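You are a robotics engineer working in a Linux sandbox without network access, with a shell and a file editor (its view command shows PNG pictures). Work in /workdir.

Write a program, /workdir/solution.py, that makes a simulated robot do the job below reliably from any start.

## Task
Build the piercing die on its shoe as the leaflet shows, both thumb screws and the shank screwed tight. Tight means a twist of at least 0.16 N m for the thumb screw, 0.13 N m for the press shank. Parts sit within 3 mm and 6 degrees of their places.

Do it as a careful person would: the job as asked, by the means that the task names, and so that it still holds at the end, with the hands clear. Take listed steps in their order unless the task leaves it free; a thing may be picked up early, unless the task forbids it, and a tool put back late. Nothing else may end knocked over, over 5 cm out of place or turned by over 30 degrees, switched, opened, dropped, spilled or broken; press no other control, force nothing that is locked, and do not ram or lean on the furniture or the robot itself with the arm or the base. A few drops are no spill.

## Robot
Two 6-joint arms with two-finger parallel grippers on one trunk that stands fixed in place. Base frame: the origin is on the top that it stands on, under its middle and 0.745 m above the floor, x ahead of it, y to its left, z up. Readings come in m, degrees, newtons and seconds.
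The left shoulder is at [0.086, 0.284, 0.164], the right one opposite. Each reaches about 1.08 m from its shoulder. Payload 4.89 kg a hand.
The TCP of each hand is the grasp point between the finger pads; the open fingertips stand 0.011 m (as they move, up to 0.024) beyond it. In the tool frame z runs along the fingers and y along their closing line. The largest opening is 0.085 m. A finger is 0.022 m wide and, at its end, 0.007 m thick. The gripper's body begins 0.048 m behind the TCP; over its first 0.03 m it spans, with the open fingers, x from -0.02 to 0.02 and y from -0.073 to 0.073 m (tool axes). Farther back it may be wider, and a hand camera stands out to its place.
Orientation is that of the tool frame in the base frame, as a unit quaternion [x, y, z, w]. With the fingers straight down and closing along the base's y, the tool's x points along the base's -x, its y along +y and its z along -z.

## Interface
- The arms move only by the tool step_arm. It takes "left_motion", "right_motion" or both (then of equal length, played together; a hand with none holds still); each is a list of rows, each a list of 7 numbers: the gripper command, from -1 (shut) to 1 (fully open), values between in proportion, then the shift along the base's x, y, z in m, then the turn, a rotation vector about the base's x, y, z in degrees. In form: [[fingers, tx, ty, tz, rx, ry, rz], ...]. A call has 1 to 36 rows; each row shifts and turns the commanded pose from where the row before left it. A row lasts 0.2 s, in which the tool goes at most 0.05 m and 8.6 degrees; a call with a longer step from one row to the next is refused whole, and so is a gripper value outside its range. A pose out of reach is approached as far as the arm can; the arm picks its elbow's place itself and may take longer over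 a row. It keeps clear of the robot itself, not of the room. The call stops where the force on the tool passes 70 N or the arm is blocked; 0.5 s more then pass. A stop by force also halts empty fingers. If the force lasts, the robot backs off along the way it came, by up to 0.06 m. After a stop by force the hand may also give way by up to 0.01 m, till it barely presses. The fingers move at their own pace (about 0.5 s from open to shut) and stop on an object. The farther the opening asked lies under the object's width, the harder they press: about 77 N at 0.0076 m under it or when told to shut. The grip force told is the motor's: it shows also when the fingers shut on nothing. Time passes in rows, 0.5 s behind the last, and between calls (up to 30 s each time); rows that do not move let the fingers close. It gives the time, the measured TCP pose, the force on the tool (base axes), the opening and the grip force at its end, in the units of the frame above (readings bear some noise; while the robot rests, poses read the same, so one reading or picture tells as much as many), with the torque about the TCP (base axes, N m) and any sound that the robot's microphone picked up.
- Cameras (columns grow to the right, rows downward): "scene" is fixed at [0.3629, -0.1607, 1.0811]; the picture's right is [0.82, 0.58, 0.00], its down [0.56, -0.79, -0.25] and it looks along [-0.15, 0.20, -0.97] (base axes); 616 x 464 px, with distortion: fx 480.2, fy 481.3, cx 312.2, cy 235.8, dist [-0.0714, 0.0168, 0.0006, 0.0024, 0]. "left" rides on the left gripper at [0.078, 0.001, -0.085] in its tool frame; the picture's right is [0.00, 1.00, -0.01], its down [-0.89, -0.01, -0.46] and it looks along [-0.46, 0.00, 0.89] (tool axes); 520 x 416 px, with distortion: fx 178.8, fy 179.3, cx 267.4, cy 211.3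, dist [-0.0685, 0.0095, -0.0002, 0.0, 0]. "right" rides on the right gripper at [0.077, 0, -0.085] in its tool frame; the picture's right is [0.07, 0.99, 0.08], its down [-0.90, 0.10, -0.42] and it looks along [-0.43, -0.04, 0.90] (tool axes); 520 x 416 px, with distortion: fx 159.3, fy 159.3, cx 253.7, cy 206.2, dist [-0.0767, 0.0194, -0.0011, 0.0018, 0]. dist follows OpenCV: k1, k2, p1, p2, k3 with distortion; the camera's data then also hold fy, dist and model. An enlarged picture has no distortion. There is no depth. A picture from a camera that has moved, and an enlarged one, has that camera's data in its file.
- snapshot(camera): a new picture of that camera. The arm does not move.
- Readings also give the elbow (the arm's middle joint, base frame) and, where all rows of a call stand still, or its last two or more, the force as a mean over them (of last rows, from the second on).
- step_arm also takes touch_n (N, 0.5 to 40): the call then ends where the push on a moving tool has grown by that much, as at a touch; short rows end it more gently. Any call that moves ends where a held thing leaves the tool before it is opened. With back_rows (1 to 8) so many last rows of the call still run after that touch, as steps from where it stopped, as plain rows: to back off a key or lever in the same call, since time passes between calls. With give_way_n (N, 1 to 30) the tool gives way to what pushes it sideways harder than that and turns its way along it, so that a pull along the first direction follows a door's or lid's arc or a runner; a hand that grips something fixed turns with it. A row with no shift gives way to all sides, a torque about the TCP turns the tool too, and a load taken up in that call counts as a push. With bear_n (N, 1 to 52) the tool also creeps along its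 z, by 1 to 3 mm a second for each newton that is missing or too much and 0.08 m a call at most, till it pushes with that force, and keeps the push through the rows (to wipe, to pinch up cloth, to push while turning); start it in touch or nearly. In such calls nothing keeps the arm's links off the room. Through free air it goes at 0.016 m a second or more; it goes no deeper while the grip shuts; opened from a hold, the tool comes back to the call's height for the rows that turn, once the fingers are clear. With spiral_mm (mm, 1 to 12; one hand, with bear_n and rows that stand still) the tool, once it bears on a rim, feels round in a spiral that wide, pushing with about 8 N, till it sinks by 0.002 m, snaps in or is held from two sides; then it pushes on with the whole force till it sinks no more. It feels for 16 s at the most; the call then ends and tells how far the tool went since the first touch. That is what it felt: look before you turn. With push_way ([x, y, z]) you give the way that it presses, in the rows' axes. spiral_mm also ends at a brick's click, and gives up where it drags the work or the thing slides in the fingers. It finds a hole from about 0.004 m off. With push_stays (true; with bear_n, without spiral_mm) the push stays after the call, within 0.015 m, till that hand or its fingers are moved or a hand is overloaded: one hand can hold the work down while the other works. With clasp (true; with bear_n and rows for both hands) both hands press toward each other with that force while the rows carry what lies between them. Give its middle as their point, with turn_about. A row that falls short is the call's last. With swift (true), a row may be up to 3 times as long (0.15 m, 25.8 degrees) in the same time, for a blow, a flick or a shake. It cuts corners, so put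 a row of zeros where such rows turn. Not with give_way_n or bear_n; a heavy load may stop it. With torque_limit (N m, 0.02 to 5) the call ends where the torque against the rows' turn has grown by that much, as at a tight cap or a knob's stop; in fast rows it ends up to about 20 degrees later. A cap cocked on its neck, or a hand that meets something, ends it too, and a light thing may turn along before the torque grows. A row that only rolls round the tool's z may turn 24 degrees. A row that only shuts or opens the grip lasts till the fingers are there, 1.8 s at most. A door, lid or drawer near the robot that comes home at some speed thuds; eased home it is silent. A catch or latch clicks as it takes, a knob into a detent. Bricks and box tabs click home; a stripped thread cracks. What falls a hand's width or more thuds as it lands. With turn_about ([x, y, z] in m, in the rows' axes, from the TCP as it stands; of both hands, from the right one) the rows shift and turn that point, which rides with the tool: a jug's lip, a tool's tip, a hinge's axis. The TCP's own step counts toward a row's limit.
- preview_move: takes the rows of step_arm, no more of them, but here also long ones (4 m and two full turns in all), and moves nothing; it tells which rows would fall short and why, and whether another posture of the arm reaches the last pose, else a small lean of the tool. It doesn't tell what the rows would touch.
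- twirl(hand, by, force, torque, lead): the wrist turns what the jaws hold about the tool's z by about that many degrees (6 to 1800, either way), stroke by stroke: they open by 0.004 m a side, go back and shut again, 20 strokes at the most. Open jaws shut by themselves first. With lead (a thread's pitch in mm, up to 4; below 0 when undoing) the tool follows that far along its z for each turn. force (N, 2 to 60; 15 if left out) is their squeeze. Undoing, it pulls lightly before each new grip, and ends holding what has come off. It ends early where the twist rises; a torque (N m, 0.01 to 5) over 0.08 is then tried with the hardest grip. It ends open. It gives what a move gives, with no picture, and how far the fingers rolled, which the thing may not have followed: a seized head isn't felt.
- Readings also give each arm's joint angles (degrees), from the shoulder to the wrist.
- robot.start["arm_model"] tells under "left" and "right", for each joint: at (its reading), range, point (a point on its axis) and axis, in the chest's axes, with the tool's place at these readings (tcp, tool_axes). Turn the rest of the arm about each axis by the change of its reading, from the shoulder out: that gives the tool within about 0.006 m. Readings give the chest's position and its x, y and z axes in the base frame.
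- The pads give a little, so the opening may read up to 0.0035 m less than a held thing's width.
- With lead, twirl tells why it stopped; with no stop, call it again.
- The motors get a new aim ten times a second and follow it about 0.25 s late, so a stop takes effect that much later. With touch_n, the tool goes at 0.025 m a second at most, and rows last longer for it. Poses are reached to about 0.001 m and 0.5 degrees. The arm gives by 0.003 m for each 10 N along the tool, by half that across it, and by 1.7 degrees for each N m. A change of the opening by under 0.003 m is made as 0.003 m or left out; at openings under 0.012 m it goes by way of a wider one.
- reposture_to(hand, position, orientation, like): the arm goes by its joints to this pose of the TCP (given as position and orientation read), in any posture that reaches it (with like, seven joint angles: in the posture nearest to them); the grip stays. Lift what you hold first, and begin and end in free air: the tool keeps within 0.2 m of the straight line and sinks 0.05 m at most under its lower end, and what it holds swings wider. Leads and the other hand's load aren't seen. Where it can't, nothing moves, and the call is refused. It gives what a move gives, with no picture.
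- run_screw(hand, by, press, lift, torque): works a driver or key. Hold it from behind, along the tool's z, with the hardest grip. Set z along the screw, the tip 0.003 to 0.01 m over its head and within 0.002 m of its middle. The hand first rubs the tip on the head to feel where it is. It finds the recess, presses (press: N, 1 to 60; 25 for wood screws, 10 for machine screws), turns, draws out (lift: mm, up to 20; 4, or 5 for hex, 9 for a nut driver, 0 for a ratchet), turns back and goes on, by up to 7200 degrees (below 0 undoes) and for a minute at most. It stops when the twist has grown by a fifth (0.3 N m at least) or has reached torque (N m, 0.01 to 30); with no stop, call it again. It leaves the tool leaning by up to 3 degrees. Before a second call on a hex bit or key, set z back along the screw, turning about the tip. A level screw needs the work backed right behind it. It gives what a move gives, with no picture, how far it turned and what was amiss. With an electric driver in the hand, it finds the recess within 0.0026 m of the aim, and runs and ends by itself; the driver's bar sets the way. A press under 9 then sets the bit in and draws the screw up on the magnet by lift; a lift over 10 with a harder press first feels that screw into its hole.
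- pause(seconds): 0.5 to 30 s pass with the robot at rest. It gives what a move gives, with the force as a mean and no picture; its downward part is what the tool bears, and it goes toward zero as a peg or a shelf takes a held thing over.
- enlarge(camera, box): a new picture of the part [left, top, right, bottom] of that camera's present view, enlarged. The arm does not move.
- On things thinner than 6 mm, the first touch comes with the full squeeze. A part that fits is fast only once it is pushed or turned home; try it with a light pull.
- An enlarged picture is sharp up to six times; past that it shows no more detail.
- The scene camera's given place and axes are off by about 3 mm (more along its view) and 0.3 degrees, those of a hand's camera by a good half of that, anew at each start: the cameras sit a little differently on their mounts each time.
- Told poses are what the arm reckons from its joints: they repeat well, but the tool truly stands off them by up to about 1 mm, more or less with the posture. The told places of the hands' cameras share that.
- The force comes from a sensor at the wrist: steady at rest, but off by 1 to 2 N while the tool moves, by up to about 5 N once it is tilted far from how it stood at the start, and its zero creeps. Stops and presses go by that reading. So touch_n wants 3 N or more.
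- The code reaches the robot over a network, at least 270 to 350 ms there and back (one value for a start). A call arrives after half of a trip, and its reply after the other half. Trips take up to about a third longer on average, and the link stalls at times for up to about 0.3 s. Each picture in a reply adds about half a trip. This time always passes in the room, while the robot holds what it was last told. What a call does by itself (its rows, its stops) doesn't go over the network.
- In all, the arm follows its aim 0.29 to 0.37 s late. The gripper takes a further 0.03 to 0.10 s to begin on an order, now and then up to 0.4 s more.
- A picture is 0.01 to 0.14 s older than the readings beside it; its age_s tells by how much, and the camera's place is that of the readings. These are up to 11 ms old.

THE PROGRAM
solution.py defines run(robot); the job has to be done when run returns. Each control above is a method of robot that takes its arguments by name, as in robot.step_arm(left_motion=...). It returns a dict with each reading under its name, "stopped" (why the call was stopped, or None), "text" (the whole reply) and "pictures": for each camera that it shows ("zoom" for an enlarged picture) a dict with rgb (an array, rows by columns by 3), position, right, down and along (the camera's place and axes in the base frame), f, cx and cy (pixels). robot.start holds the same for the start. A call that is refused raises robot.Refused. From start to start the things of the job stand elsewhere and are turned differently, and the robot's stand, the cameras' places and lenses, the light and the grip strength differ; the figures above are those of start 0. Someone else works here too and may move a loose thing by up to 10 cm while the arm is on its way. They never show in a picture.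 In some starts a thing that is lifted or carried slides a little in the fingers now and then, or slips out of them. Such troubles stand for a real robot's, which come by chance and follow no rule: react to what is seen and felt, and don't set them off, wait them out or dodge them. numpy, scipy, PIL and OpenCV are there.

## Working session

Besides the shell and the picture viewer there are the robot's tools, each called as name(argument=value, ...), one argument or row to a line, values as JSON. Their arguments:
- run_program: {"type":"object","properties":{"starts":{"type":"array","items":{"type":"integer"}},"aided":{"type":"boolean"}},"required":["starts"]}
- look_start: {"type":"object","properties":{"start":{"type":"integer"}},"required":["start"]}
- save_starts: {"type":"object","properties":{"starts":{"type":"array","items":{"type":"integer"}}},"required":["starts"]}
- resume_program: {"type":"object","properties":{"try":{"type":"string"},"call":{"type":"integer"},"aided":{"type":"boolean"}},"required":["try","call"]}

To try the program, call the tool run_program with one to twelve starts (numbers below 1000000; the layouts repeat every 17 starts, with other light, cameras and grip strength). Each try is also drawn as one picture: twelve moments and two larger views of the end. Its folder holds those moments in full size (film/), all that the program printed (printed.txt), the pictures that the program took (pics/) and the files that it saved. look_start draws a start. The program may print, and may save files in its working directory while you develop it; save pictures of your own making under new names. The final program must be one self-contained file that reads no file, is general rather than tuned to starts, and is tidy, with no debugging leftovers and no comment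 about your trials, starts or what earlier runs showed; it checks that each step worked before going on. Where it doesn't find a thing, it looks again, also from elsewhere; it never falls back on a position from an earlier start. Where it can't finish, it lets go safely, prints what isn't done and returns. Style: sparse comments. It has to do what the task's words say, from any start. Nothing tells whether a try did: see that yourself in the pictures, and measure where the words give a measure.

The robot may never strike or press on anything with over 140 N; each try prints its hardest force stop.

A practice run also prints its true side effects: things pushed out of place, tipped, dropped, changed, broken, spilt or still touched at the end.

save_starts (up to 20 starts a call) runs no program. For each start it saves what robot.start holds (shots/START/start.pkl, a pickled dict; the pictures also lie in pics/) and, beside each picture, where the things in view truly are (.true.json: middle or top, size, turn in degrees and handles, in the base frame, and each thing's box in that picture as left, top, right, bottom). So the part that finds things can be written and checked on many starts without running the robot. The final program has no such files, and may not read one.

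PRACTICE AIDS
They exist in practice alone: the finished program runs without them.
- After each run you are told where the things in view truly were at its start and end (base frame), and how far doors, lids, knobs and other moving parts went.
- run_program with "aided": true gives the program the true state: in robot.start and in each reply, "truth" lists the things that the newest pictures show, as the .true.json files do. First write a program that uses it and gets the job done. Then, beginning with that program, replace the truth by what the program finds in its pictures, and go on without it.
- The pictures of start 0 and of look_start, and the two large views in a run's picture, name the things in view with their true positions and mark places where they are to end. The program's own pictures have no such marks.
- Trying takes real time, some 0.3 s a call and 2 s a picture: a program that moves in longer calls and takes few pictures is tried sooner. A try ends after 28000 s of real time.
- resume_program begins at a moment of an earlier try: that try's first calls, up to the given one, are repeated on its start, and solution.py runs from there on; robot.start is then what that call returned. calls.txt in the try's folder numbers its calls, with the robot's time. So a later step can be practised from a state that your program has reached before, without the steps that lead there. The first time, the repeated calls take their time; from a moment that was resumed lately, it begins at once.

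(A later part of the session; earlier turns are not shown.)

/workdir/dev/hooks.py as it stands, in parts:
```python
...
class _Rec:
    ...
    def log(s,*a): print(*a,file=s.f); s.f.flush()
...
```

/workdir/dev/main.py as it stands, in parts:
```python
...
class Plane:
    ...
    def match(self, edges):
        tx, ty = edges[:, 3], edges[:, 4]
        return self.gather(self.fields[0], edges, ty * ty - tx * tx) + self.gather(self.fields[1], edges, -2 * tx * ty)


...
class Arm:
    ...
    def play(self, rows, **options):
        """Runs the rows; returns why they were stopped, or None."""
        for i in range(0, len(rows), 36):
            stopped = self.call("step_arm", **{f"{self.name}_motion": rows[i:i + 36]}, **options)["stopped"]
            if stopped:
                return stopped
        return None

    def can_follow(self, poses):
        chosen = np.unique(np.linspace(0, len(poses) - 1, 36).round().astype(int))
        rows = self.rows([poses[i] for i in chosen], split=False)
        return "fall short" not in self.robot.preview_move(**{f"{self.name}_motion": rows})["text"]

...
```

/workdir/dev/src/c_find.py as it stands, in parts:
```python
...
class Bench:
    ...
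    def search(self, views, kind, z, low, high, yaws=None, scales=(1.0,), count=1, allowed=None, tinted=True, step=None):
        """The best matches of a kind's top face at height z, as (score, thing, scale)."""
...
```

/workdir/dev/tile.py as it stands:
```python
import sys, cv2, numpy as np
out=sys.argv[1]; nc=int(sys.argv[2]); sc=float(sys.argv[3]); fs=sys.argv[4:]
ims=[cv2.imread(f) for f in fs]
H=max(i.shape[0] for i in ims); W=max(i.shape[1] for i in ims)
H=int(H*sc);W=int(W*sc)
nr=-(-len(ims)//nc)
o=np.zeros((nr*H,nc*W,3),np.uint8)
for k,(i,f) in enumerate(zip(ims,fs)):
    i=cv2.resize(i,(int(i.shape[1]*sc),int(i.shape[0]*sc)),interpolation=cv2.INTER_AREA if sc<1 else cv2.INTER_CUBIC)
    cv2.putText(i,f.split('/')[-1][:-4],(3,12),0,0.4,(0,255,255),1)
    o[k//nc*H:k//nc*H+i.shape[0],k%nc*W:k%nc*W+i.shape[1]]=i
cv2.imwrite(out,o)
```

View /workdir/runs/010_start2/film.png

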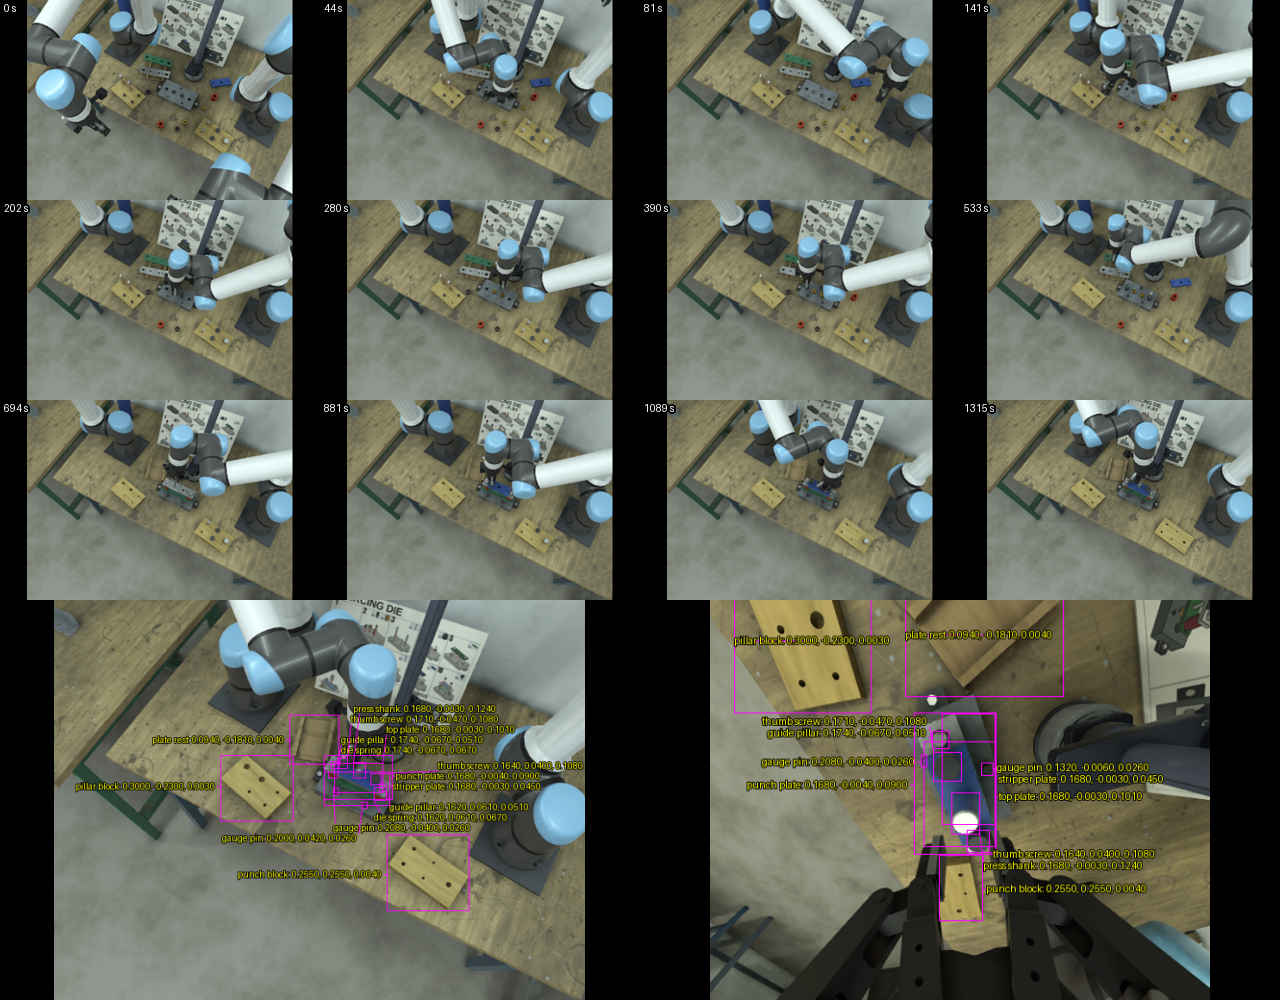

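```bash
cd /workdir && cat > dev/lg.py <<'E'
import sys,re
# usage: lg.py run from to  (call numbers) ; compact view
f=open(f'/workdir/runs/{sys.argv[1]}/log.txt'); a,b=int(sys.argv[2]),int(sys.argv[3]); n=0
for l in f:
    m=re.match(r'  #(\d+) ',l)
    if m: n=int(m.group(1))
    if a<=n<=b and 'preview_move' not in l or (a<=n<=b and 'short' in l):
        l=l.strip().replace(', ',',').replace('step_arm ','').replace("the force on the tool changed by as much as was asked","TOUCH").replace("'",'')
        l=re.sub(r' w\[-?0\.\d,-?0\.\d,-?0\.\d\]','',l); l=re.sub(r'; the command.*','',l); l=re.sub(r' \[real \d+\]','',l)
        if 'T' not in sys.argv[4:]: l=re.sub(r' T\[.*?\]','',l)
        l=l.replace(' up[0.0,0.0,1.0]','')
        if l.startswith(('> look','< look','> find_near')): continue
        print(l[:330])
E
python3 dev/lg.py 010_start2 60 112; tail -1 runs/010_start2/log.txt
```

```text
#60 enlarge  {camera: left,box: [103,0,385,225]} ->  PIC13
#62 l n11 g85.0 d[-35.1,65.3,19.9] w[0.0,0.0,80.0]  -> t134 p[193.7,27.7,154.5] lean[0.5,-0.2] F[0.3,-0.7,0.0] o85.3/0
#63 enlarge  {camera: left,box: [107,27,367,235]} ->  PIC14
< shoe <shoe [167.9,-2.6,24.5] yaw95.4> mm 0.0009484067121310758 fix [-0.0005 -0.0004 -0.0013  0.006   0.0015 -0.0011]
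> survey left
#65 l n19 g85.0 d[76.3,-97.7,75.5] w[0.4,0.5,-140.1]  -> t141 p[270.5,-69.6,230.5] lean[0.0,0.0] F[0.0,0.0,-0.2] o85.3/0
#66 enlarge  {camera: left,box: [91,10,378,239]} ->  PIC15
> update [PIC15] [ 0.07 -0.23] [0.45 0.15]
< update None
< loose 2 15 plate(124,-175) plate(-26,153) spring(351,10) spring(77,162) ring(322,88) ring(235,-143) screw(279,252) screw(232,256) shank(261,311) button(276,102) button(155,146) punch(274,195) punch(227,199) pin(284,-168) pin(331,-175)
#68 l n8 g85.0 d[9.5,-250.4,-0.5]  -> t147 p[279.3,-320.0,229.7] lean[0.0,0.0] F[-0.4,-0.3,0.3] o85.3/0
#69 enlarge  {camera: left,box: [89,19,369,243]} ->  PIC16
> update [PIC15,PIC16] [ 0.07 -0.49] [ 0.45 -0.11]
< update None
< loose 2 18 plate(123,-175) plate(-26,153) spring(351,10) spring(77,162) ring(235,-143) ring(322,88) screw(279,252) screw(232,256) shank(261,311) button(276,102) button(155,146) pillar(275,-226) pillar(267,-282) punch(274,195) punch(227,199) pin(322,-233) pin(284,-169) pin(331,-176)
#71 l n15 g85.0 d[104.7,441.1,0.3] w[0.0,0.0,64.9]  -> t154 p[384.1,120.8,230.0] lean[-0.2,0.3] F[-0.3,-0.7,0.3] o85.3/0
#72 r n24 g85.0 d[-209.6,-361.1,0.2] w[-0.5,-0.1,-180.1]  -> t160 p[-44.4,-600.5,699.6] lean[0.1,0.2] F[0.0,-0.7,-0.4] o85.3/0
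#74 l n16 g85.0 d[-284.1,-370.5,0.1] w[-0.4,-0.1,-64.9]  -> t164 p[100.2,-248.9,229.8] lean[-0.2,-0.2] F[0.3,0.0,0.4] o85.3/0
#75 enlarge  {camera: left,box: [49,0,345,237]} ->  PIC17
> update [PIC15,PIC16,PIC17] [-0.16 -0.4 ] [ 0.22 -0.02]
< update None
< loose 2 19 plate(49,-205) plate(123,-175) plate(-26,153) spring(351,10) spring(77,162) ring(235,-143) ring(322,88) screw(279,252) screw(232,256) shank(261,311) button(276,102) button(155,146) pillar(275,-226) pillar(267,-282) punch(274,195) punch(227,199) pin(322,-233) pin(284,-169) pin(331,-176)
> pick die button
> hover_over <die button [276.7,102.4,16.9] yaw0.0>
#77 l n14 g32.9 d[176.5,351.3,-164.1] w[0.1,-0.1,54.6]  -> t174 p[277.2,101.5,65.5] lean[0.1,0.1] F[0.0,-0.6,0.6] o32.5/0
< hover_over [left,[  0.2767   0.1024   0.0316 -35.301    0.    ]]
#78 enlarge  {camera: left,box: [197,175,301,258]} ->  PIC18
< find_near <die button [277.2,102.6,16.9] yaw0.0>
#79 l n2 g32.9 d[0.0,1.1,-16.9]  -> t176 p[276.1,102.7,49.3] lean[0.1,0.1] F[0.2,-0.1,0.9] o32.5/0
#80 l n2 g32.9 d[1.1,-0.1,-0.7]  -> t177 p[277.6,102.4,48.3] lean[-0.3,-0.1] F[-0.1,-0.5,0.6] o32.5/0
#81 l n2 g32.9 d[-0.4,0.2,0.3]  -> t179 p[277.6,102.4,48.2] lean[0.2,0.2] F[0.1,-0.5,0.5] o32.5/0
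#82 l n2 g32.9 d[-0.4,0.2,0.4]  -> t180 p[277.0,103.2,49.2] lean[0.2,0.2] F[0.2,-0.4,0.8] o32.5/0
#83 l n5 g32.9 d[0.0,0.0,-17.6] {touch_n: 6} -> t182 p[276.6,103.4,31.2] lean[0.2,0.2] F[0.4,-0.3,0.8] o32.5/0
#84 l n2 g11.9 d[0.0,0.0,0.0]  -> t184 p[276.5,103.4,31.4] lean[-0.2,-0.2] F[-0.3,-0.2,0.4] o20.8/72
#85 l n6 g11.9 d[0.0,0.0,35.0]  -> t186 p[277.0,103.1,65.8] lean[-0.2,-0.2] F[-0.3,-0.2,-0.6] o20.8/72
TRUTH die button [0.277,0.103,0.04] yaw 92.0 tilt 0 [0.029,0.052]
#86 enlarge  {camera: left,box: [198,196,302,279]} ->  PIC19
< pick [left,<die button [-1.0,0.0,14.5] yaw180.0 up[0.001,-0.0,-1.0]>]
> place left <die button [-1.0,0.0,14.5] yaw180.0 up[0.001,-0.0,-1.0]> seat(die button -25.1 0)
#88 l n8 g11.9 d[-107.4,-128.5,16.0] w[0.2,-0.1,-24.0]  -> t189 p[169.4,-25.5,82.2] lean[0.1,0.1] F[0.4,-0.3,-0.3] o20.8/72
TRUTH die button [0.17,-0.026,0.057] yaw 68.0 tilt 0 [0.045,0.068]
#89 l n2 g11.9 d[0.2,0.1,-12.4]  -> t191 p[169.8,-25.7,69.8] lean[0.1,0.1] F[-0.2,-0.2,0.1] o20.8/72
TRUTH die button [0.17,-0.026,0.044] yaw 68.0 tilt 0 [0.033,0.056]
#90 l n2 g11.9 d[-0.2,0.3,-0.0]  -> t192 p[169.7,-25.7,69.9] lean[0.1,0.1] F[-0.1,-0.2,0.2] o20.8/72
#91 l n2 g11.9 d[-0.1,0.3,-0.1]  -> t194 p[169.2,-24.7,69.7] lean[-0.2,-0.1] F[0.2,-0.2,-0.1] o20.8/72
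TRUTH die button [0.17,-0.025,0.044] yaw 68.0 tilt 0 [0.033,0.055]
#92 l n2 g11.9 d[0.4,-0.7,0.1]  -> t195 p[169.6,-25.7,70.0] lean[-0.2,-0.1] F[0.1,-0.5,0.1] o20.8/72
#93 enlarge  {camera: left,box: [198,196,302,279]} ->  PIC20
#94 l n10 g11.9 d[0.0,0.0,-14.0] {touch_n: 6} -> t198 p[170.1,-26.0,57.6] lean[-0.1,-0.2] F[-0.5,0.1,5.1] o20.8/72
TRUTH die button [0.17,-0.026,0.032] yaw 68.0 tilt 0 [0.02,0.043]
#95 l n5 g11.9 d[0.0,0.0,-13.2] {touch_n: 6} -> t200 p[169.9,-26.2,54.8] lean[-0.1,-0.2] F[0.7,-1.6,0.0] o20.8/72 stopped in row 4 (left hand): TOUCH
TRUTH die button [0.17,-0.026,0.029] yaw 68.0 tilt 0 [0.018,0.04]
#96 l n4 g11.9 d[0.0,0.0,0.0] {bear_n: 12,push_way: [0,0,-1]} -> t202 p[170.0,-26.3,53.9] lean[-0.1,-0.5] F[-2.8,-2.2,9.9] o20.8/72
TRUTH die button [0.17,-0.026,0.028] yaw 68.0 tilt 0 [0.017,0.04]
#97 l n2 g28.9 d[0.0,0.0,0.0]  -> t204 p[170.0,-26.3,53.9] lean[-0.1,-0.5] F[-0.5,-0.4,0.6] o29.3/0
#98 l n3 g28.9 d[0.0,0.0,34.0]  -> t205 p[169.3,-25.2,84.2] lean[0.3,-0.2] F[0.1,-0.3,-0.2] o29.3/0
#99 enlarge  {camera: left,box: [197,177,301,261]} ->  PIC21
> pick die button
> hover_over <die button [155.3,146.4,16.4] yaw0.0>
#101 l n7 g32.9 d[-14.0,171.6,-19.1] w[0.1,0.3,15.8]  -> t210 p[155.7,146.7,65.6] lean[-0.3,0.2] F[0.1,-0.2,0.6] o33.5/0
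< hover_over [left,[  0.1553   0.1464   0.0311 -43.2461   0.    ]]
#102 enlarge  {camera: left,box: [196,176,300,259]} ->  PIC22
< find_near <die button [155.2,146.5,16.4] yaw0.0>
#103 l n2 g32.9 d[-0.5,-0.2,-17.5]  -> t212 p[154.8,146.5,47.3] lean[-0.2,-0.2] F[0.0,-0.4,0.6] o33.5/0
#104 l n2 g32.9 d[0.4,0.0,0.8]  -> t213 p[155.7,146.7,48.7] lean[0.4,0.1] F[-0.3,-0.1,0.2] o33.5/0
#105 l n2 g32.9 d[-0.5,-0.2,-0.6]  -> t215 p[154.8,146.4,47.4] lean[-0.2,-0.2] F[-0.1,-0.1,0.1] o33.5/0
#106 l n2 g32.9 d[0.4,0.1,0.7]  -> t216 p[155.6,145.3,48.6] lean[-0.2,-0.2] F[-0.3,-0.1,-0.4] o33.5/0
#107 l n5 g32.9 d[0.0,0.0,-17.5] {touch_n: 6} -> t218 p[156.0,145.7,31.3] lean[-0.1,-0.2] F[-0.4,-0.5,0.5] o33.5/0
#108 l n2 g11.9 d[0.0,0.0,0.0]  -> t220 p[155.9,145.8,31.2] lean[-0.2,-0.2] F[-0.2,-0.2,0.8] o20.8/73
#109 l n6 g11.9 d[0.0,0.0,35.0]  -> t222 p[155.8,145.3,65.9] lean[-0.2,0.2] F[-0.1,0.2,-0.7] o20.8/74
TRUTH die button [0.155,0.147,0.04] yaw 68.0 tilt 1 [0.028,0.052]
#110 enlarge  {camera: left,box: [198,194,302,277]} ->  PIC23
< pick [left,<die button [1.0,0.0,14.8] yaw180.0 up[0.0,-0.0,-1.0]>]
> place left <die button [1.0,0.0,14.8] yaw180.0 up[0.0,-0.0,-1.0]> seat(die button 25.1 0)
#112 l n7 g11.9 d[10.4,-125.0,16.2] w[-0.2,-0.1,-12.7]  -> t225 p[166.0,20.6,81.7] lean[0.2,0.0] F[0.2,0.3,0.3] o20.8/73
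TRUTH die button [0.165,0.022,0.056] yaw 56.0 tilt 1 [0.044,0.067]
END real 1979 sim 1315
```

```bash
cd /workdir && cat > dev/pl.py <<'E'
import sys,re
# the contact part of each placement
for run in sys.argv[1].split(','):
  on=False; last=None
  for l in open(f'/workdir/runs/{run}/log.txt'):
    l=l.strip().replace(', ',',').replace('step_arm ','').replace("the force on the tool changed by as much as was asked","TOUCH").replace("'",'')
    if l.startswith('< shoe'): print(l[:70])
    if l.startswith('> place'):
        m=re.search(r'seat\((\w+ \w+) .*?\)',l); name=m.group(1); on=any(w in name for w in sys.argv[2:]) or len(sys.argv)<3
        if on: print(m.group(0),l.split()[2],re.search(r'real \d+',l).group(0))
    if l.startswith('> pick'):
        if on: print('   ',last)
        on=False
    if on and l.startswith('TRUTH '+name): last=l
    if on and re.search('touch_n|bear_n|twirl',l):
        l=re.sub(r' w\[-?0\.\d,-?0\.\d,-?0\.\d\]| T\[.*?\]| lean\[.*?\]|; the command.*| [lr] n\d+ g[\d.]+|,push_way: \[0,0,-1\]| d\[0.0,0.0,0.0\]|stopped in | \(\w+ hand\)| o\d+\.\d/\d+','',l); print('  ',l[:420])
E
python3 dev/pl.py 010_start2
```

```text
< shoe <shoe [168.1,-3.2,24.0] yaw95.4 up[0.0,0.0,1.0]> mm 0.000950501
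< shoe <shoe [167.9,-2.6,24.5] yaw95.4 up[0.0,0.0,1.0]> mm 0.000948406
seat(die button -25.1 0) left real 159
   #94 d[0.0,0.0,-14.0] {touch_n: 6} -> t198 p[170.1,-26.0,57.6] F[-0.5,0.1,5.1]
   #95 d[0.0,0.0,-13.2] {touch_n: 6} -> t200 p[169.9,-26.2,54.8] F[0.7,-1.6,0.0] row 4: TOUCH
   #96 {bear_n: 12} -> t202 p[170.0,-26.3,53.9] F[-2.8,-2.2,9.9]
    TRUTH die button [0.17,-0.026,0.028] yaw 68.0 tilt 0 [0.017,0.04]
seat(die button 25.1 0) left real 191
   #117 d[0.0,0.0,-14.0] {touch_n: 6} -> t233 p[166.4,19.7,57.9] F[0.7,-1.8,-3.7] row 10: TOUCH
   #118 {bear_n: 12} -> t234 p[166.7,19.5,54.7] F[-3.3,-1.6,9.0]
    TRUTH die button [0.166,0.021,0.029] yaw 55.0 tilt 0 [0.017,0.04]
seat(gauge pin 0 38.2) left real 221
   #140 d[0.0,0.0,-14.0] {touch_n: 6} -> t270 p[131.6,-5.1,58.7] F[-0.2,-0.9,0.1]
   #141 d[0.0,0.0,-11.8] {touch_n: 6} -> t271 p[131.8,-5.6,51.6] F[-0.3,-0.4,1.1] row 4: TOUCH
   #142 {bear_n: 12} -> t273 p[131.8,-5.6,51.6] F[-1.8,2.8,11.7]
    TRUTH gauge pin [0.132,-0.006,0.026] yaw 111.0 tilt 1 [0.012,0.041]
seat(gauge pin 43.4 -38.2) left real 252
   #164 d[0.0,0.0,-14.0] {touch_n: 6} -> t310 p[200.0,41.9,58.9] F[0.0,-3.0,0.4]
   #165 d[0.0,0.0,-12.0] {touch_n: 6} -> t312 p[199.9,41.7,52.0] F[0.3,-1.3,1.5] row 4: TOUCH
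   #166 {bear_n: 12} -> t314 p[200.1,41.6,52.0] F[-0.3,-0.5,11.8]
    TRUTH gauge pin [0.2,0.042,0.026] yaw 63.0 tilt 1 [0.012,0.041]
seat(gauge pin -43.4 -38.2) left real 281
   #188 d[0.0,0.0,-14.0] {touch_n: 6} -> t350 p[207.1,-40.0,62.4] F[-0.5,-0.3,0.6] row 10: TOUCH
   #189 {bear_n: 12} -> t351 p[206.3,-39.9,58.6] F[-2.9,1.8,-0.1]
    TRUTH gauge pin [0.208,-0.04,0.026] yaw -50.0 tilt 1 [0.012,0.04]
seat(guide pillar -68.4 0) left real 309
   #211 d[0.0,0.0,-14.0] {touch_n: 6} -> t385 p[174.4,-67.6,119.6] F[-0.3,0.0,-0.5]
   #212 d[0.0,0.0,-23.2] {touch_n: 6} -> t388 p[174.5,-67.5,100.1] F[-0.9,-0.3,1.0] row 8: TOUCH
   #213 {bear_n: 12} -> t390 p[174.5,-67.6,100.1] F[-1.7,2.3,11.2]
    TRUTH guide pillar [0.175,-0.067,0.051] yaw -29.0 tilt 0 [0.0,0.102]
seat(guide pillar 68.4 0) left real 336
   #235 d[0.0,0.0,-14.0] {touch_n: 6} -> t424 p[161.8,61.7,118.7] F[-0.2,-1.0,-0.6]
   #236 d[0.0,0.0,-22.6] {touch_n: 6} -> t427 p[161.7,61.6,100.2] F[-0.2,-0.3,1.2] row 8: TOUCH
   #237 {bear_n: 12} -> t429 p[161.6,61.7,100.2] F[-0.7,-0.5,8.7]
    TRUTH guide pillar [0.162,0.062,0.051] yaw -156.0 tilt 0 [0.0,0.102]
seat(spacer ring -68.4 0) left real 368
   #259 d[0.0,0.0,-14.0] {touch_n: 6} -> t465 p[173.5,-67.1,128.8] F[-0.1,-0.3,0.3]
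   #260 d[0.0,0.0,-79.8] {touch_n: 6} -> t472 p[174.0,-67.5,55.0] F[-0.1,-0.3,1.3] row 27: TOUCH
   #261 {bear_n: 12} -> t473 p[174.0,-67.4,55.0] F[0.3,0.0,10.7]
    TRUTH spacer ring [0.174,-0.068,0.033] yaw 35.0 tilt 0 [0.024,0.041]
seat(spacer ring 68.4 0) left real 406
   #280 d[0.0,0.0,-14.0] {touch_n: 6} -> t507 p[162.0,62.2,129.6] F[-0.8,0.1,0.0]
   #281 d[0.0,0.0,-80.2] {touch_n: 6} -> t513 p[162.1,61.9,55.3] F[-0.6,-0.5,0.8] row 27: TOUCH
   #282 {bear_n: 12} -> t515 p[162.1,61.9,55.3] F[-1.8,2.7,12.2]
    TRUTH spacer ring [0.162,0.061,0.033] yaw 96.0 tilt 0 [0.024,0.042]
seat(stripper plate 0 0) left real 439
   #304 d[0.0,0.0,-14.0] {touch_n: 6} -> t549 p[167.7,-2.2,120.5] F[-0.1,0.3,-3.2]
   #305 d[0.0,0.0,-62.2] {touch_n: 6} -> t554 p[167.8,-3.0,63.4] F[-0.2,-0.1,-1.3] row 21: TOUCH
   #306 {bear_n: 12} -> t556 p[167.7,-3.5,63.3] F[-1.5,3.3,8.3]
    TRUTH stripper plate [0.168,-0.004,0.045] yaw -84.0 tilt 0 [0.041,0.049]
seat(die spring -68.4 0) left real 476
   #325 d[0.0,0.0,-14.0] {touch_n: 6} -> t586 p[173.8,-66.9,137.1] F[-0.3,0.1,0.0]
   #326 d[0.0,0.0,-55.3] {touch_n: 6} -> t591 p[173.5,-67.1,88.0] F[-0.5,0.0,1.0] row 19: TOUCH
   #327 {bear_n: 12} -> t593 p[173.7,-67.2,88.0] F[-1.2,3.0,11.0]
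    TRUTH die spring [0.174,-0.067,0.067] yaw 78.0 tilt 0 [0.049,0.085]
seat(die spring 68.4 0) left real 515
   #346 d[0.0,0.0,-14.0] {touch_n: 6} -> t625 p[161.9,61.7,136.9] F[-0.2,-0.5,-0.2]
   #347 d[0.0,0.0,-54.8] {touch_n: 6} -> t630 p[161.6,61.6,87.6] F[-0.1,-0.4,1.4] row 19: TOUCH
   #348 {bear_n: 12} -> t632 p[161.7,61.5,87.5] F[-1.9,1.9,11.1]
    TRUTH die spring [0.162,0.062,0.067] yaw 140.0 tilt 0 [0.049,0.085]
seat(punch plate 0 0) left real 553
   #370 d[0.0,0.0,-14.0] {touch_n: 6} -> t665 p[168.0,-2.5,122.2] F[-0.4,0.4,-4.2]
   #371 d[0.0,0.0,-19.6] {touch_n: 6} -> t667 p[167.8,-2.7,107.3] F[-0.8,0.5,-2.4] row 7: TOUCH
   #372 {bear_n: 12} -> t669 p[168.1,-3.2,107.3] F[-1.0,-0.4,7.8]
    TRUTH punch plate [0.168,-0.003,0.09] yaw -85.0 tilt 0 [0.085,0.095]
seat(piercing punch -25.1 0) left real 599
   #391 d[0.0,0.0,-14.0] {touch_n: 6} -> t700 p[170.2,-26.7,166.4] F[0.0,-0.2,0.0]
   #392 d[0.0,0.0,-51.9] {touch_n: 6} -> t705 p[170.4,-27.0,121.9] F[0.0,-0.3,0.7] row 18: TOUCH
   #393 {bear_n: 12} -> t707 p[170.1,-26.6,122.0] F[0.1,-0.2,10.3]
    TRUTH piercing punch [0.17,-0.027,0.075] yaw 34.0 tilt 0 [0.045,0.104]
seat(piercing punch 25.1 0) left real 645
   #415 d[0.0,0.0,-14.0] {touch_n: 6} -> t741 p[166.1,21.0,169.2] F[-0.1,1.0,-0.3] row 10: TOUCH
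   #416 {bear_n: 12} -> t742 p[165.9,21.2,153.8] F[-0.3,0.7,0.0]
    TRUTH piercing punch [0.166,0.02,0.075] yaw -142.0 tilt 1 [0.045,0.104]
seat(top plate 0 0) left real 685
   #438 d[0.0,0.0,-14.0] {touch_n: 6} -> t778 p[168.2,-2.8,123.3] F[-0.5,-0.5,-4.0]
   #439 d[0.0,0.0,-9.4] {touch_n: 6} -> t779 p[168.3,-2.8,123.0] F[0.0,-0.6,-2.8] row 3: TOUCH
   #440 {bear_n: 12} -> t781 p[168.4,-3.0,123.0] F[-2.2,5.3,10.7]
    TRUTH top plate [0.169,-0.002,0.101] yaw 95.0 tilt 0 [0.095,0.108]
seat(thumb screw -46.3 0) left real 743
   #462 d[0.0,0.0,-14.0] {touch_n: 6} -> t815 p[172.2,-46.5,155.2] F[-0.1,0.0,0.3]
   #463 d[0.0,0.0,-20.8] {touch_n: 6} -> t817 p[172.4,-46.8,147.8] F[-1.2,-0.4,0.5] row 5: TOUCH
   #464 {bear_n: 12} -> t818 p[172.4,-46.9,147.7] F[-2.5,2.6,10.7]
   #465 twirl  {hand: left,by: 900,force: 15,torque: 0.24,lead: 1.5} -> t881 p[171.4,-46.5,144.9] F[-0.4,0.1,-0.1] fingers rolled: 900.0 | strokes: 7
   #466 twirl  {hand: left,by: 900,force: 15,torque: 0.24,lead: 1.5} -> t945 p[170.5,-46.4,142.1] F[0.0,0.1,-0.2] fingers rolled: 900.0 | strokes: 7
   #467 twirl  {hand: left,by: 900,force: 15,torque: 0.24,lead: 1.5} -> t971 p[169.4,-46.0,142.4] F[-0.4,0.0,0.2] fingers rolled: 150.0 | strokes: 4 | stopped: the twist at the wrist rose to the torque asked for
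    TRUTH top plate [0.169,-0.002,0.101] yaw 95.0 tilt 0 [0.095,0.108]
seat(thumb screw 46.3 0) right real 1232
   #495 d[0.0,0.0,-14.0] {touch_n: 6} -> t1023 p[163.7,40.5,154.2] F[0.1,-1.3,-0.4]
   #496 d[0.0,0.0,-20.6] {touch_n: 6} -> t1025 p[163.7,40.4,147.1] F[-0.4,-0.9,0.6] row 5: TOUCH
   #497 {bear_n: 12} -> t1027 p[163.8,40.5,147.1] F[-1.5,-3.2,10.5]
   #498 twirl  {hand: right,by: 900,force: 15,torque: 0.24,lead: 1.5} -> t1089 p[163.5,40.8,144.2] F[-0.5,-0.4,-0.2] fingers rolled: 900.0 | strokes: 7
   #499 twirl  {hand: right,by: 900,force: 15,torque: 0.24,lead: 1.5} -> t1152 p[163.3,40.5,141.6] F[-0.4,-0.4,-0.5] fingers rolled: 900.0 | strokes: 7
   #500 twirl  {hand: right,by: 900,force: 15,torque: 0.24,lead: 1.5} -> t1176 p[163.4,40.6,141.4] F[-0.5,-0.5,-0.4] fingers rolled: 151.0 | strokes: 4 | stopped: the twist at the wrist rose to the torque asked for
    TRUTH top plate [0.169,-0.002,0.101] yaw 95.0 tilt 0 [0.095,0.108]
seat(press shank 0 0) right real 1672
   #522 d[0.0,0.0,-14.0] {touch_n: 6} -> t1210 p[168.0,-4.0,158.2] F[-0.3,0.1,0.1] row 10: TOUCH
   #523 {bear_n: 12} -> t1211 p[168.1,-3.9,158.2] F[-1.8,-2.1,10.5]
   #524 twirl  {hand: right,by: 900,force: 15,torque: 0.195,lead: 1.5} -> t1273 p[168.0,-3.4,153.8] F[-0.7,-0.8,0.1] fingers rolled: 900.0 | strokes: 7
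   #525 twirl  {hand: right,by: 900,force: 15,torque: 0.195,lead: 1.5} -> t1311 p[167.9,-3.7,152.2] F[-0.4,-0.6,-0.5] fingers rolled: 386.0 | strokes: 5 | stopped: the twist at the wrist rose to the torque asked for
```

```bash
cd /workdir && python3 dev/pl.py 010_start0 ; python3 dev/pl.py 010_start11 button screw shank | cut -c1-200; grep -n "> pick guide" runs/010_start0/log.txt
```

```text
< shoe <shoe [156.3,6.9,25.4] yaw88.8 up[0.0,0.0,1.0]> mm 0.0009548398
< shoe <shoe [156.4,7.1,25.7] yaw88.9 up[0.0,0.0,1.0]> mm 0.0009540869
seat(die button -25.1 0) left real 155
   #94 d[0.0,0.0,-14.0] {touch_n: 6} -> t195 p[155.9,-16.9,61.1] F[0.7,-0.4,1.2] row 10: TOUCH
   #95 {bear_n: 12} -> t197 p[155.9,-16.8,60.4] F[-0.7,1.1,10.0]
    TRUTH die button [0.156,-0.017,0.034] yaw 110.0 tilt 1 [0.022,0.046]
seat(die button 25.1 0) right real 197
   #123 d[0.0,0.0,-14.0] {touch_n: 6} -> t252 p[157.1,30.7,60.8] F[-0.7,1.4,0.2] row 10: TOUCH
   #124 {bear_n: 12} -> t254 p[156.5,30.9,58.2] F[-0.2,0.0,8.7]
    TRUTH die button [0.156,0.03,0.032] yaw 55.0 tilt 0 [0.021,0.044]
seat(gauge pin 0 38.2) right real 227
   #146 d[0.0,0.0,-14.0] {touch_n: 6} -> t290 p[119.9,7.8,58.2] F[0.3,0.1,-0.1]
   #147 d[0.0,0.0,-11.2] {touch_n: 6} -> t292 p[120.0,8.0,52.3] F[0.1,-0.4,0.9] row 4: TOUCH
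   #148 {bear_n: 12} -> t294 p[120.0,8.0,52.3] F[-1.1,-3.3,11.2]
    TRUTH gauge pin [0.12,0.007,0.027] yaw -127.0 tilt 1 [0.013,0.042]
seat(gauge pin 43.4 -38.2) right real 257
   #170 d[0.0,0.0,-14.0] {touch_n: 6} -> t330 p[193.9,47.8,64.1] F[-0.5,-0.4,0.0] row 9: TOUCH
   #171 {bear_n: 12} -> t332 p[193.2,47.6,63.4] F[-2.7,-3.0,10.1]
    TRUTH gauge pin [0.193,0.047,0.027] yaw 11.0 tilt 1 [0.013,0.042]
seat(gauge pin -43.4 -38.2) right real 286
   #191 d[0.0,0.0,-14.0] {touch_n: 6} -> t362 p[191.5,-35.3,59.3] F[-0.7,1.2,0.1]
   #192 d[0.0,0.0,-11.9] {touch_n: 6} -> t364 p[191.7,-35.2,52.7] F[0.0,0.4,0.3] row 4: TOUCH
   #193 {bear_n: 12} -> t366 p[191.7,-35.1,52.6] F[-1.7,-2.3,11.1]
    TRUTH gauge pin [0.192,-0.035,0.027] yaw -20.0 tilt 1 [0.013,0.042]
seat(guide pillar -68.4 0) left real 322
   #221 d[0.0,0.0,-14.0] {touch_n: 6} -> t421 p[154.6,-57.4,120.9] F[0.3,0.4,-1.0]
   #222 d[0.0,0.0,-23.2] {touch_n: 6} -> t424 p[154.7,-57.6,101.8] F[0.7,0.4,0.8] row 8: TOUCH
   #223 {bear_n: 12} -> t426 p[154.8,-57.9,101.8] F[-0.2,2.0,10.7]
    TRUTH guide pillar [0.155,-0.058,0.052] yaw 143.0 tilt 0 [0.001,0.104]
< shoe <shoe [160.3,22.2,30.8] yaw96.4 up[0.0,0.0,1.0]> mm 0.000960102
< shoe <shoe [161.1,21.8,31.1] yaw96.6 up[0.0,0.0,1.0]> mm 0.000964927
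seat(die button -25.1 0) left real 154
   #94 d[0.0,0.0,-14.0] {touch_n: 6} -> t190 p[164.6,-2.6,65.8] F[1.4,-1.3,-2.6] row 10: TOUCH
   #95 {bear_n: 12} -> t192 p[164.5,-3.0,62.3] F[1.5,3.1,8.7]
    TRUTH die button [0.164,-0.002,0.036] yaw 79.0 tilt 0 [0.024,0.047]
seat(die button 25.1 0) right real 196
   #126 d[0.0,0.0,-14.0] {touch_n: 6} -> t247 p[156.0,42.7,66.6] F[0.3,0.2,-1.6] row 10: TOUCH
   #127 {bear_n: 12} -> t249 p[155.9,43.0,63.3] F[-1.6,-3.2,8.4]
    TRUTH die button [0.159,0.047,0.035] yaw 118.0 tilt 1 [0.024,0.047]
seat(thumb screw -46.3 0) right real 793
   #491 d[0.0,0.0,-14.0] {touch_n: 6} -> t892 p[165.5,-21.8,162.8] F[0.0,-0.2,0.4]
   #492 d[0.0,0.0,-21.1] {touch_n: 6} -> t894 p[165.6,-21.5,154.5] F[0.1,-0.5,0.8] row 6: TOUCH
   #493 {bear_n: 12} -> t896 p[165.9,-21.5,154.5] F[-0.3,-3.2,11.4]
   #494 twirl  {hand: right,by: 900,force: 15,torque: 0.24,lead: 1.5} -> t955 p[165.8,-20.0,150.9] F[-0.3,-0.5,0.3] fingers rolled: 900.0 | strokes: 7
   #495 twirl  {hand: right,by: 900,force: 15,torque: 0.24,lead: 1.5} -> t1015 p[165.3,-20.3,148.5] F[-0.2,-0.2,0.0] fingers rolled: 814.0 | strokes: 7 | stopped: the twist at the wrist rose to the to
    TRUTH die button [0.159,0.047,0.035] yaw 118.0 tilt 1 [0.024,0.047]
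seat(thumb screw 46.3 0) right real 1147
   #517 d[0.0,0.0,-14.0] {touch_n: 6} -> t1048 p[154.5,66.9,167.6] F[-1.1,-0.9,0.7] row 10: TOUCH
   #518 {bear_n: 12} -> t1050 p[154.5,66.6,159.2] F[-2.4,-1.0,1.3]
   #519 twirl  {hand: right,by: 900,force: 15,torque: 0.24,lead: 1.5} -> t1112 p[155.5,66.7,155.5] F[-0.3,-0.5,0.7] fingers rolled: 900.0 | strokes: 7
   #520 twirl  {hand: right,by: 900,force: 15,torque: 0.24,lead: 1.5} -> t1174 p[155.0,66.1,153.4] F[-0.5,-0.5,0.7] fingers rolled: 900.0 | strokes: 7
   #521 twirl  {hand: right,by: 900,force: 15,torque: 0.24,lead: 1.5} -> t1189 p[155.8,65.1,153.7] F[0.0,-0.1,-0.1] fingers rolled: 79.0 | strokes: 3 | stopped: the twist at the wrist rose to the torq
    TRUTH die button [0.159,0.047,0.035] yaw 118.0 tilt 1 [0.024,0.047]
seat(press shank 0 0) right real 1543
   #541 d[0.0,0.0,-14.0] {touch_n: 6} -> t1220 p[161.1,22.3,168.3] F[0.1,-0.5,1.1] row 9: TOUCH
   #542 {bear_n: 12} -> t1222 p[161.2,22.5,168.3] F[-1.3,-2.6,11.1]
   #543 twirl  {hand: right,by: 900,force: 15,torque: 0.195,lead: 1.5} -> t1284 p[163.0,23.1,165.1] F[0.0,-0.6,0.6] fingers rolled: 900.0 | strokes: 7
   #544 twirl  {hand: right,by: 900,force: 15,torque: 0.195,lead: 1.5} -> t1348 p[162.7,23.2,161.8] F[-0.1,-0.5,0.2] fingers rolled: 900.0 | strokes: 7
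   #545 twirl  {hand: right,by: 900,force: 15,torque: 0.195,lead: 1.5} -> t1363 p[161.1,23.2,161.6] F[-0.3,-0.2,0.5] fingers rolled: 107.0 | strokes: 3 | stopped: the twist at the wrist rose to the to
362:> pick guide pillar [real 299]
415:> pick guide pillar [real 338]
```

```bash
cd /workdir && python3 dev/lg.py 010_start0 193 228 | grep -v "l n2 g2[0-9].[0-9] d\[-\?[01]" | cut -c1-200
```

```text
#193 r n4 g3.4 d[0.0,0.0,0.0] {bear_n: 12,push_way: [0,0,-1]} -> t366 p[191.7,-35.1,52.6] lean[-0.1,0.3] F[-1.7,-2.3,11.1] o12.5/54
#194 r n2 g20.4 d[0.0,0.0,0.0]  -> t368 p[191.7,-35.2,52.6] lean[-0.2,0.3] F[0.1,0.3,-0.5] o20.8/0
TRUTH gauge pin [0.192,-0.035,0.027] yaw -20.0 tilt 1 [0.013,0.042]
#195 r n4 g20.4 d[0.0,0.0,38.4]  -> t370 p[191.1,-35.3,87.5] lean[-0.2,0.3] F[-0.6,0.3,-0.2] o20.8/0
#196 enlarge  {camera: right,box: [207,178,311,262]} ->  PIC37
> pick guide pillar
> hover_over <guide pillar [224.9,-334.2,103.9] yaw0.0>
#198 r n10 g20.4 d[217.7,-115.1,212.5] w[-0.3,-0.2,18.3]  -> t374 p[409.6,-150.8,299.6] lean[0.1,-0.1] F[-0.2,-0.1,0.0] o20.8/0
#199 r n16 g20.4 d[-245.1,-88.6,400.4]  -> t378 p[164.3,-238.9,699.4] lean[0.2,-0.1] F[-0.4,0.0,-0.3] o20.8/0
#200 r n5 g20.4 d[-85.9,26.8,0.6] w[0.0,0.2,25.0]  -> t381 p[78.7,-212.3,700.0] lean[-0.2,-0.3] F[0.1,0.1,-0.4] o20.8/0
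#201 l n24 g29.0 d[208.8,-360.8,0.1] w[-0.0,0.0,-180.0]  -> t386 p[164.3,239.8,699.7] lean[-0.0,-0.2] F[1.1,0.4,0.6] o29.6/0
#202 l n16 g29.0 d[219.7,-118.7,-399.7] w[0.2,-0.0,-5.1]  -> t391 p[384.2,120.9,299.7] lean[0.1,0.1] F[0.7,0.2,-0.4] o29.6/0
#204 l n16 g27.3 d[-159.3,-455.1,-146.8] w[-0.1,0.1,-42.5]  -> t395 p[224.6,-334.8,153.4] lean[-0.1,0.1] F[0.3,0.5,1.1] o26.4/0
< hover_over [left,[  0.2249  -0.3342   0.1012 -67.6728   0.    ]]
#205 enlarge  {camera: left,box: [213,176,317,259]} ->  PIC38
< find_near <guide pillar [224.9,-334.5,103.9] yaw-0.0 up[0.0,-0.0,1.0]>
#210 l n9 g27.3 d[0.0,0.0,-34.6] {touch_n: 6} -> t404 p[224.8,-334.3,101.4] lean[-0.1,0.1] F[0.5,0.7,0.8] o26.4/0
#211 l n2 g6.3 d[0.0,0.0,0.0]  -> t406 p[224.8,-334.3,101.8] lean[-0.1,0.1] F[0.5,0.7,0.9] o15.2/53
#212 l n6 g6.3 d[0.0,0.0,35.0]  -> t408 p[224.7,-334.0,136.3] lean[-0.1,0.1] F[0.1,-0.1,-1.5] o15.2/52
TRUTH guide pillar [0.225,-0.335,0.087] yaw 137.0 tilt 0 [0.035,0.138]
#213 enlarge  {camera: left,box: [200,185,328,287]} ->  PIC39
< pick [left,<guide pillar [-0.2,0.0,-2.1] yaw180.0 up[0.002,-0.0,-1.0]>]
> place left <guide pillar [-0.2,0.0,-2.1] yaw180.0 up[0.002,-0.0,-1.0]> seat(guide pillar -68.4 0)
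#215 l n10 g6.3 d[-69.6,276.0,10.3] w[0.0,-0.1,5.0]  -> t412 p[155.1,-58.6,146.1] lean[0.1,0.4] F[0.2,0.1,-1.4] o15.2/53
TRUTH guide pillar [0.155,-0.059,0.097] yaw 143.0 tilt 0 [0.045,0.148]
#216 l n2 g6.3 d[0.0,0.6,-11.5]  -> t414 p[154.4,-57.6,135.1] lean[0.1,-0.3] F[0.9,0.3,-1.2] o15.2/53
TRUTH guide pillar [0.155,-0.058,0.086] yaw 143.0 tilt 0 [0.034,0.137]
#217 l n2 g6.3 d[0.7,-0.4,-0.5]  -> t415 p[155.9,-58.1,134.6] lean[-0.3,0.2] F[0.5,0.7,-1.0] o15.2/53
TRUTH guide pillar [0.156,-0.058,0.085] yaw 143.0 tilt 0 [0.033,0.137]
#218 l n2 g6.3 d[-0.8,0.1,-0.0]  -> t416 p[155.0,-58.5,134.1] lean[0.1,0.5] F[0.3,0.8,-0.3] o15.2/52
TRUTH guide pillar [0.155,-0.059,0.085] yaw 142.0 tilt 0 [0.033,0.136]
#219 l n2 g6.3 d[0.1,0.5,0.5]  -> t418 p[154.6,-57.7,134.6] lean[0.1,-0.3] F[1.1,0.1,-0.8] o15.2/53
TRUTH guide pillar [0.155,-0.058,0.085] yaw 143.0 tilt 0 [0.034,0.137]
#220 enlarge  {camera: left,box: [200,185,328,287]} ->  PIC40
#221 l n10 g6.3 d[0.0,0.0,-14.0] {touch_n: 6} -> t421 p[154.6,-57.4,120.9] lean[-0.0,-0.3] F[0.3,0.4,-1.0] o15.2/53
TRUTH guide pillar [0.155,-0.058,0.071] yaw 143.0 tilt 0 [0.02,0.123]
#222 l n8 g6.3 d[0.0,0.0,-23.2] {touch_n: 6} -> t424 p[154.7,-57.6,101.8] lean[-0.0,-0.3] F[0.7,0.4,0.8] o15.2/53 stopped in row 8 (left hand): TOUCH
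TRUTH guide pillar [0.155,-0.058,0.052] yaw 143.0 tilt 0 [0.001,0.104]
#223 l n4 g6.3 d[0.0,0.0,0.0] {bear_n: 12,push_way: [0,0,-1]} -> t426 p[154.8,-57.9,101.8] lean[-0.1,-0.1] F[-0.2,2.0,10.7] o15.2/52
#225 l n5 g23.3 d[0.0,0.0,51.7]  -> t430 p[154.5,-57.5,148.9] lean[-0.0,-0.3] F[0.9,0.4,0.4] o23.2/0
#226 enlarge  {camera: left,box: [212,181,316,264]} ->  PIC41
> pick guide pillar
> survey left
#228 l n5 g85.0 d[115.5,-12.5,81.1] w[0.3,-0.1,-27.3]  -> t433 p[271.0,-70.1,229.6] lean[-0.2,0.0] F[-0.4,0.4,0.4] o84.8/0
```

```bash
cd /workdir && grep -n "TRUTH guide pillar \[0.2\|< loose" runs/010_start0/log.txt | cut -c1-330 | sed -n '1,2p;6,16p'; grep -n -B3 "TRUTH guide pillar \[0.232" runs/010_start0/log.txt | cut -c1-250 | head; ls runs/010_start0/pics | sed -n '28,36p'
```

```text
1:      TRUTH guide pillar [0.225, -0.335, 0.052] yaw 137.0 tilt 0 [0.001, 0.104]
6:      TRUTH guide pillar [0.231, -0.278, 0.052] yaw -24.0 tilt 0 [0.001, 0.104]
105:< loose 1 13 plate(79,-141) plate(25,178) spring(266,-53) spring(14,280) ring(317,90) ring(274,26) screw(299,231) screw(254,246) shank(295,292) button(204,-137) button(86,227) punch(280,177) punch(235,192)
111:< loose 2 17 plate(80,-140) plate(25,178) spring(266,-53) spring(14,280) ring(317,90) ring(274,26) screw(299,231) screw(254,246) shank(295,292) button(204,-138) button(86,227) pillar(224,-334) punch(280,177) punch(235,192) pin(284,-226) pin(237,-221) pin(278,-282)
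120:< loose 2 18 plate(80,-140) plate(-25,-177) plate(25,178) spring(266,-53) spring(14,280) ring(317,90) ring(274,26) screw(299,231) screw(254,246) shank(295,292) button(204,-138) button(86,227) pillar(224,-334) punch(280,177) punch(235,192) pin(284,-226) pin(278,-282) pin(237,-221)
327:      TRUTH guide pillar [0.231, -0.279, 0.052] yaw -24.0 tilt 1 [0.001, 0.104]
332:      TRUTH guide pillar [0.232, -0.284, 0.052] yaw -23.0 tilt 7 [0.0, 0.105]
385:      TRUTH guide pillar [0.225, -0.335, 0.087] yaw 137.0 tilt 0 [0.035, 0.138]
422:< loose 2 12 plate(80,-141) plate(-25,-177) plate(25,178) spring(266,-53) spring(14,280) ring(318,89) ring(274,26) screw(299,231) screw(254,246) shank(295,292) punch(280,177) punch(235,192)
428:< loose 2 12 plate(80,-140) plate(-25,-177) plate(25,178) spring(266,-53) spring(14,280) ring(318,89) ring(274,26) screw(299,231) screw(254,246) shank(295,292) punch(280,177) punch(235,192)
437:< loose 2 12 plate(80,-140) plate(-25,-176) plate(25,178) spring(266,-53) spring(14,280) ring(318,89) ring(274,26) screw(299,231) screw(254,246) shank(295,292) punch(280,177) punch(235,192)
449:< loose 2 11 plate(80,-140) plate(-25,-176) plate(25,178) spring(266,-53) spring(14,280) ring(318,89) ring(275,27) screw(299,231) screw(254,246) shank(295,292) punch(235,192)
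455:< loose 2 12 plate(80,-140) plate(-25,-176) plate(25,178) spring(266,-53) spring(14,280) ring(318,89) ring(275,27) screw(254,246) screw(298,231) shank(295,292) punch(280,177) punch(235,192)
329-  #180 step_arm r n2 g24.4 d[-0.6, -0.2, -0.2] w[-0.3, -0.2, 0.3]  -> t345 p[236.8, -221.5, 61.6] lean[0.1, -0.1] F[-0.2, 0.4, 0.4] T[-0.05, -0.01, 0.02] o24.8/0 
330-  #181 step_arm r n2 g24.4 d[0.1, 0.4, -0.1] w[0.1, 0.1, -0.1]  -> t346 p[236.2, -220.6, 61.6] lean[0.1, -0.1] F[0.6, 0.5, 0.1] T[-0.06, 0.08, 0.01] o24.8/0 
331-  #182 step_arm r n6 g24.4 d[0.0, 0.0, -21.4] w[0.0, 0.0, 0.0] {'touch_n': 6} -> t349 p[236.6, -220.6, 40.4] lean[0.1, -0.3] F[-0.5, 1.1, 0.9] T[-0.15, -0.06, 0.01] o24.8/0 
332:      TRUTH guide pillar [0.232, -0.284, 0.052] yaw -23.0 tilt 7 [0.0, 0.105]
071_zoom.png
075_zoom.json
075_zoom.png
079_zoom.json
079_zoom.png
082_zoom.json
082_zoom.png
086_zoom.json
086_zoom.png
```

```bash
cd /workdir && grep -n "PIC16$\|PIC16 $" runs/010_start0/log.txt | head -2; ls runs/010_start0/pics/*.png | sed -n '15,20p;45,47p' | xargs; python3 dev/tile.py dev/t.png 2 1 $(ls runs/010_start0/pics/*zoom.png | sed -n '16p;43p')
```

```text
108:  #69 enlarge  {'camera': 'left', 'box': [107, 12, 399, 246]} ->  PIC16 
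runs/010_start0/pics/075_zoom.png runs/010_start0/pics/079_zoom.png runs/010_start0/pics/082_zoom.png runs/010_start0/pics/086_zoom.png runs/010_start0/pics/090_zoom.png runs/010_start0/pics/097_zoom.png runs/010_start0/pics/269_zoom.png runs/010_start0/pics/272_zoom.png runs/010_start0/pics/279_zoom.png
```

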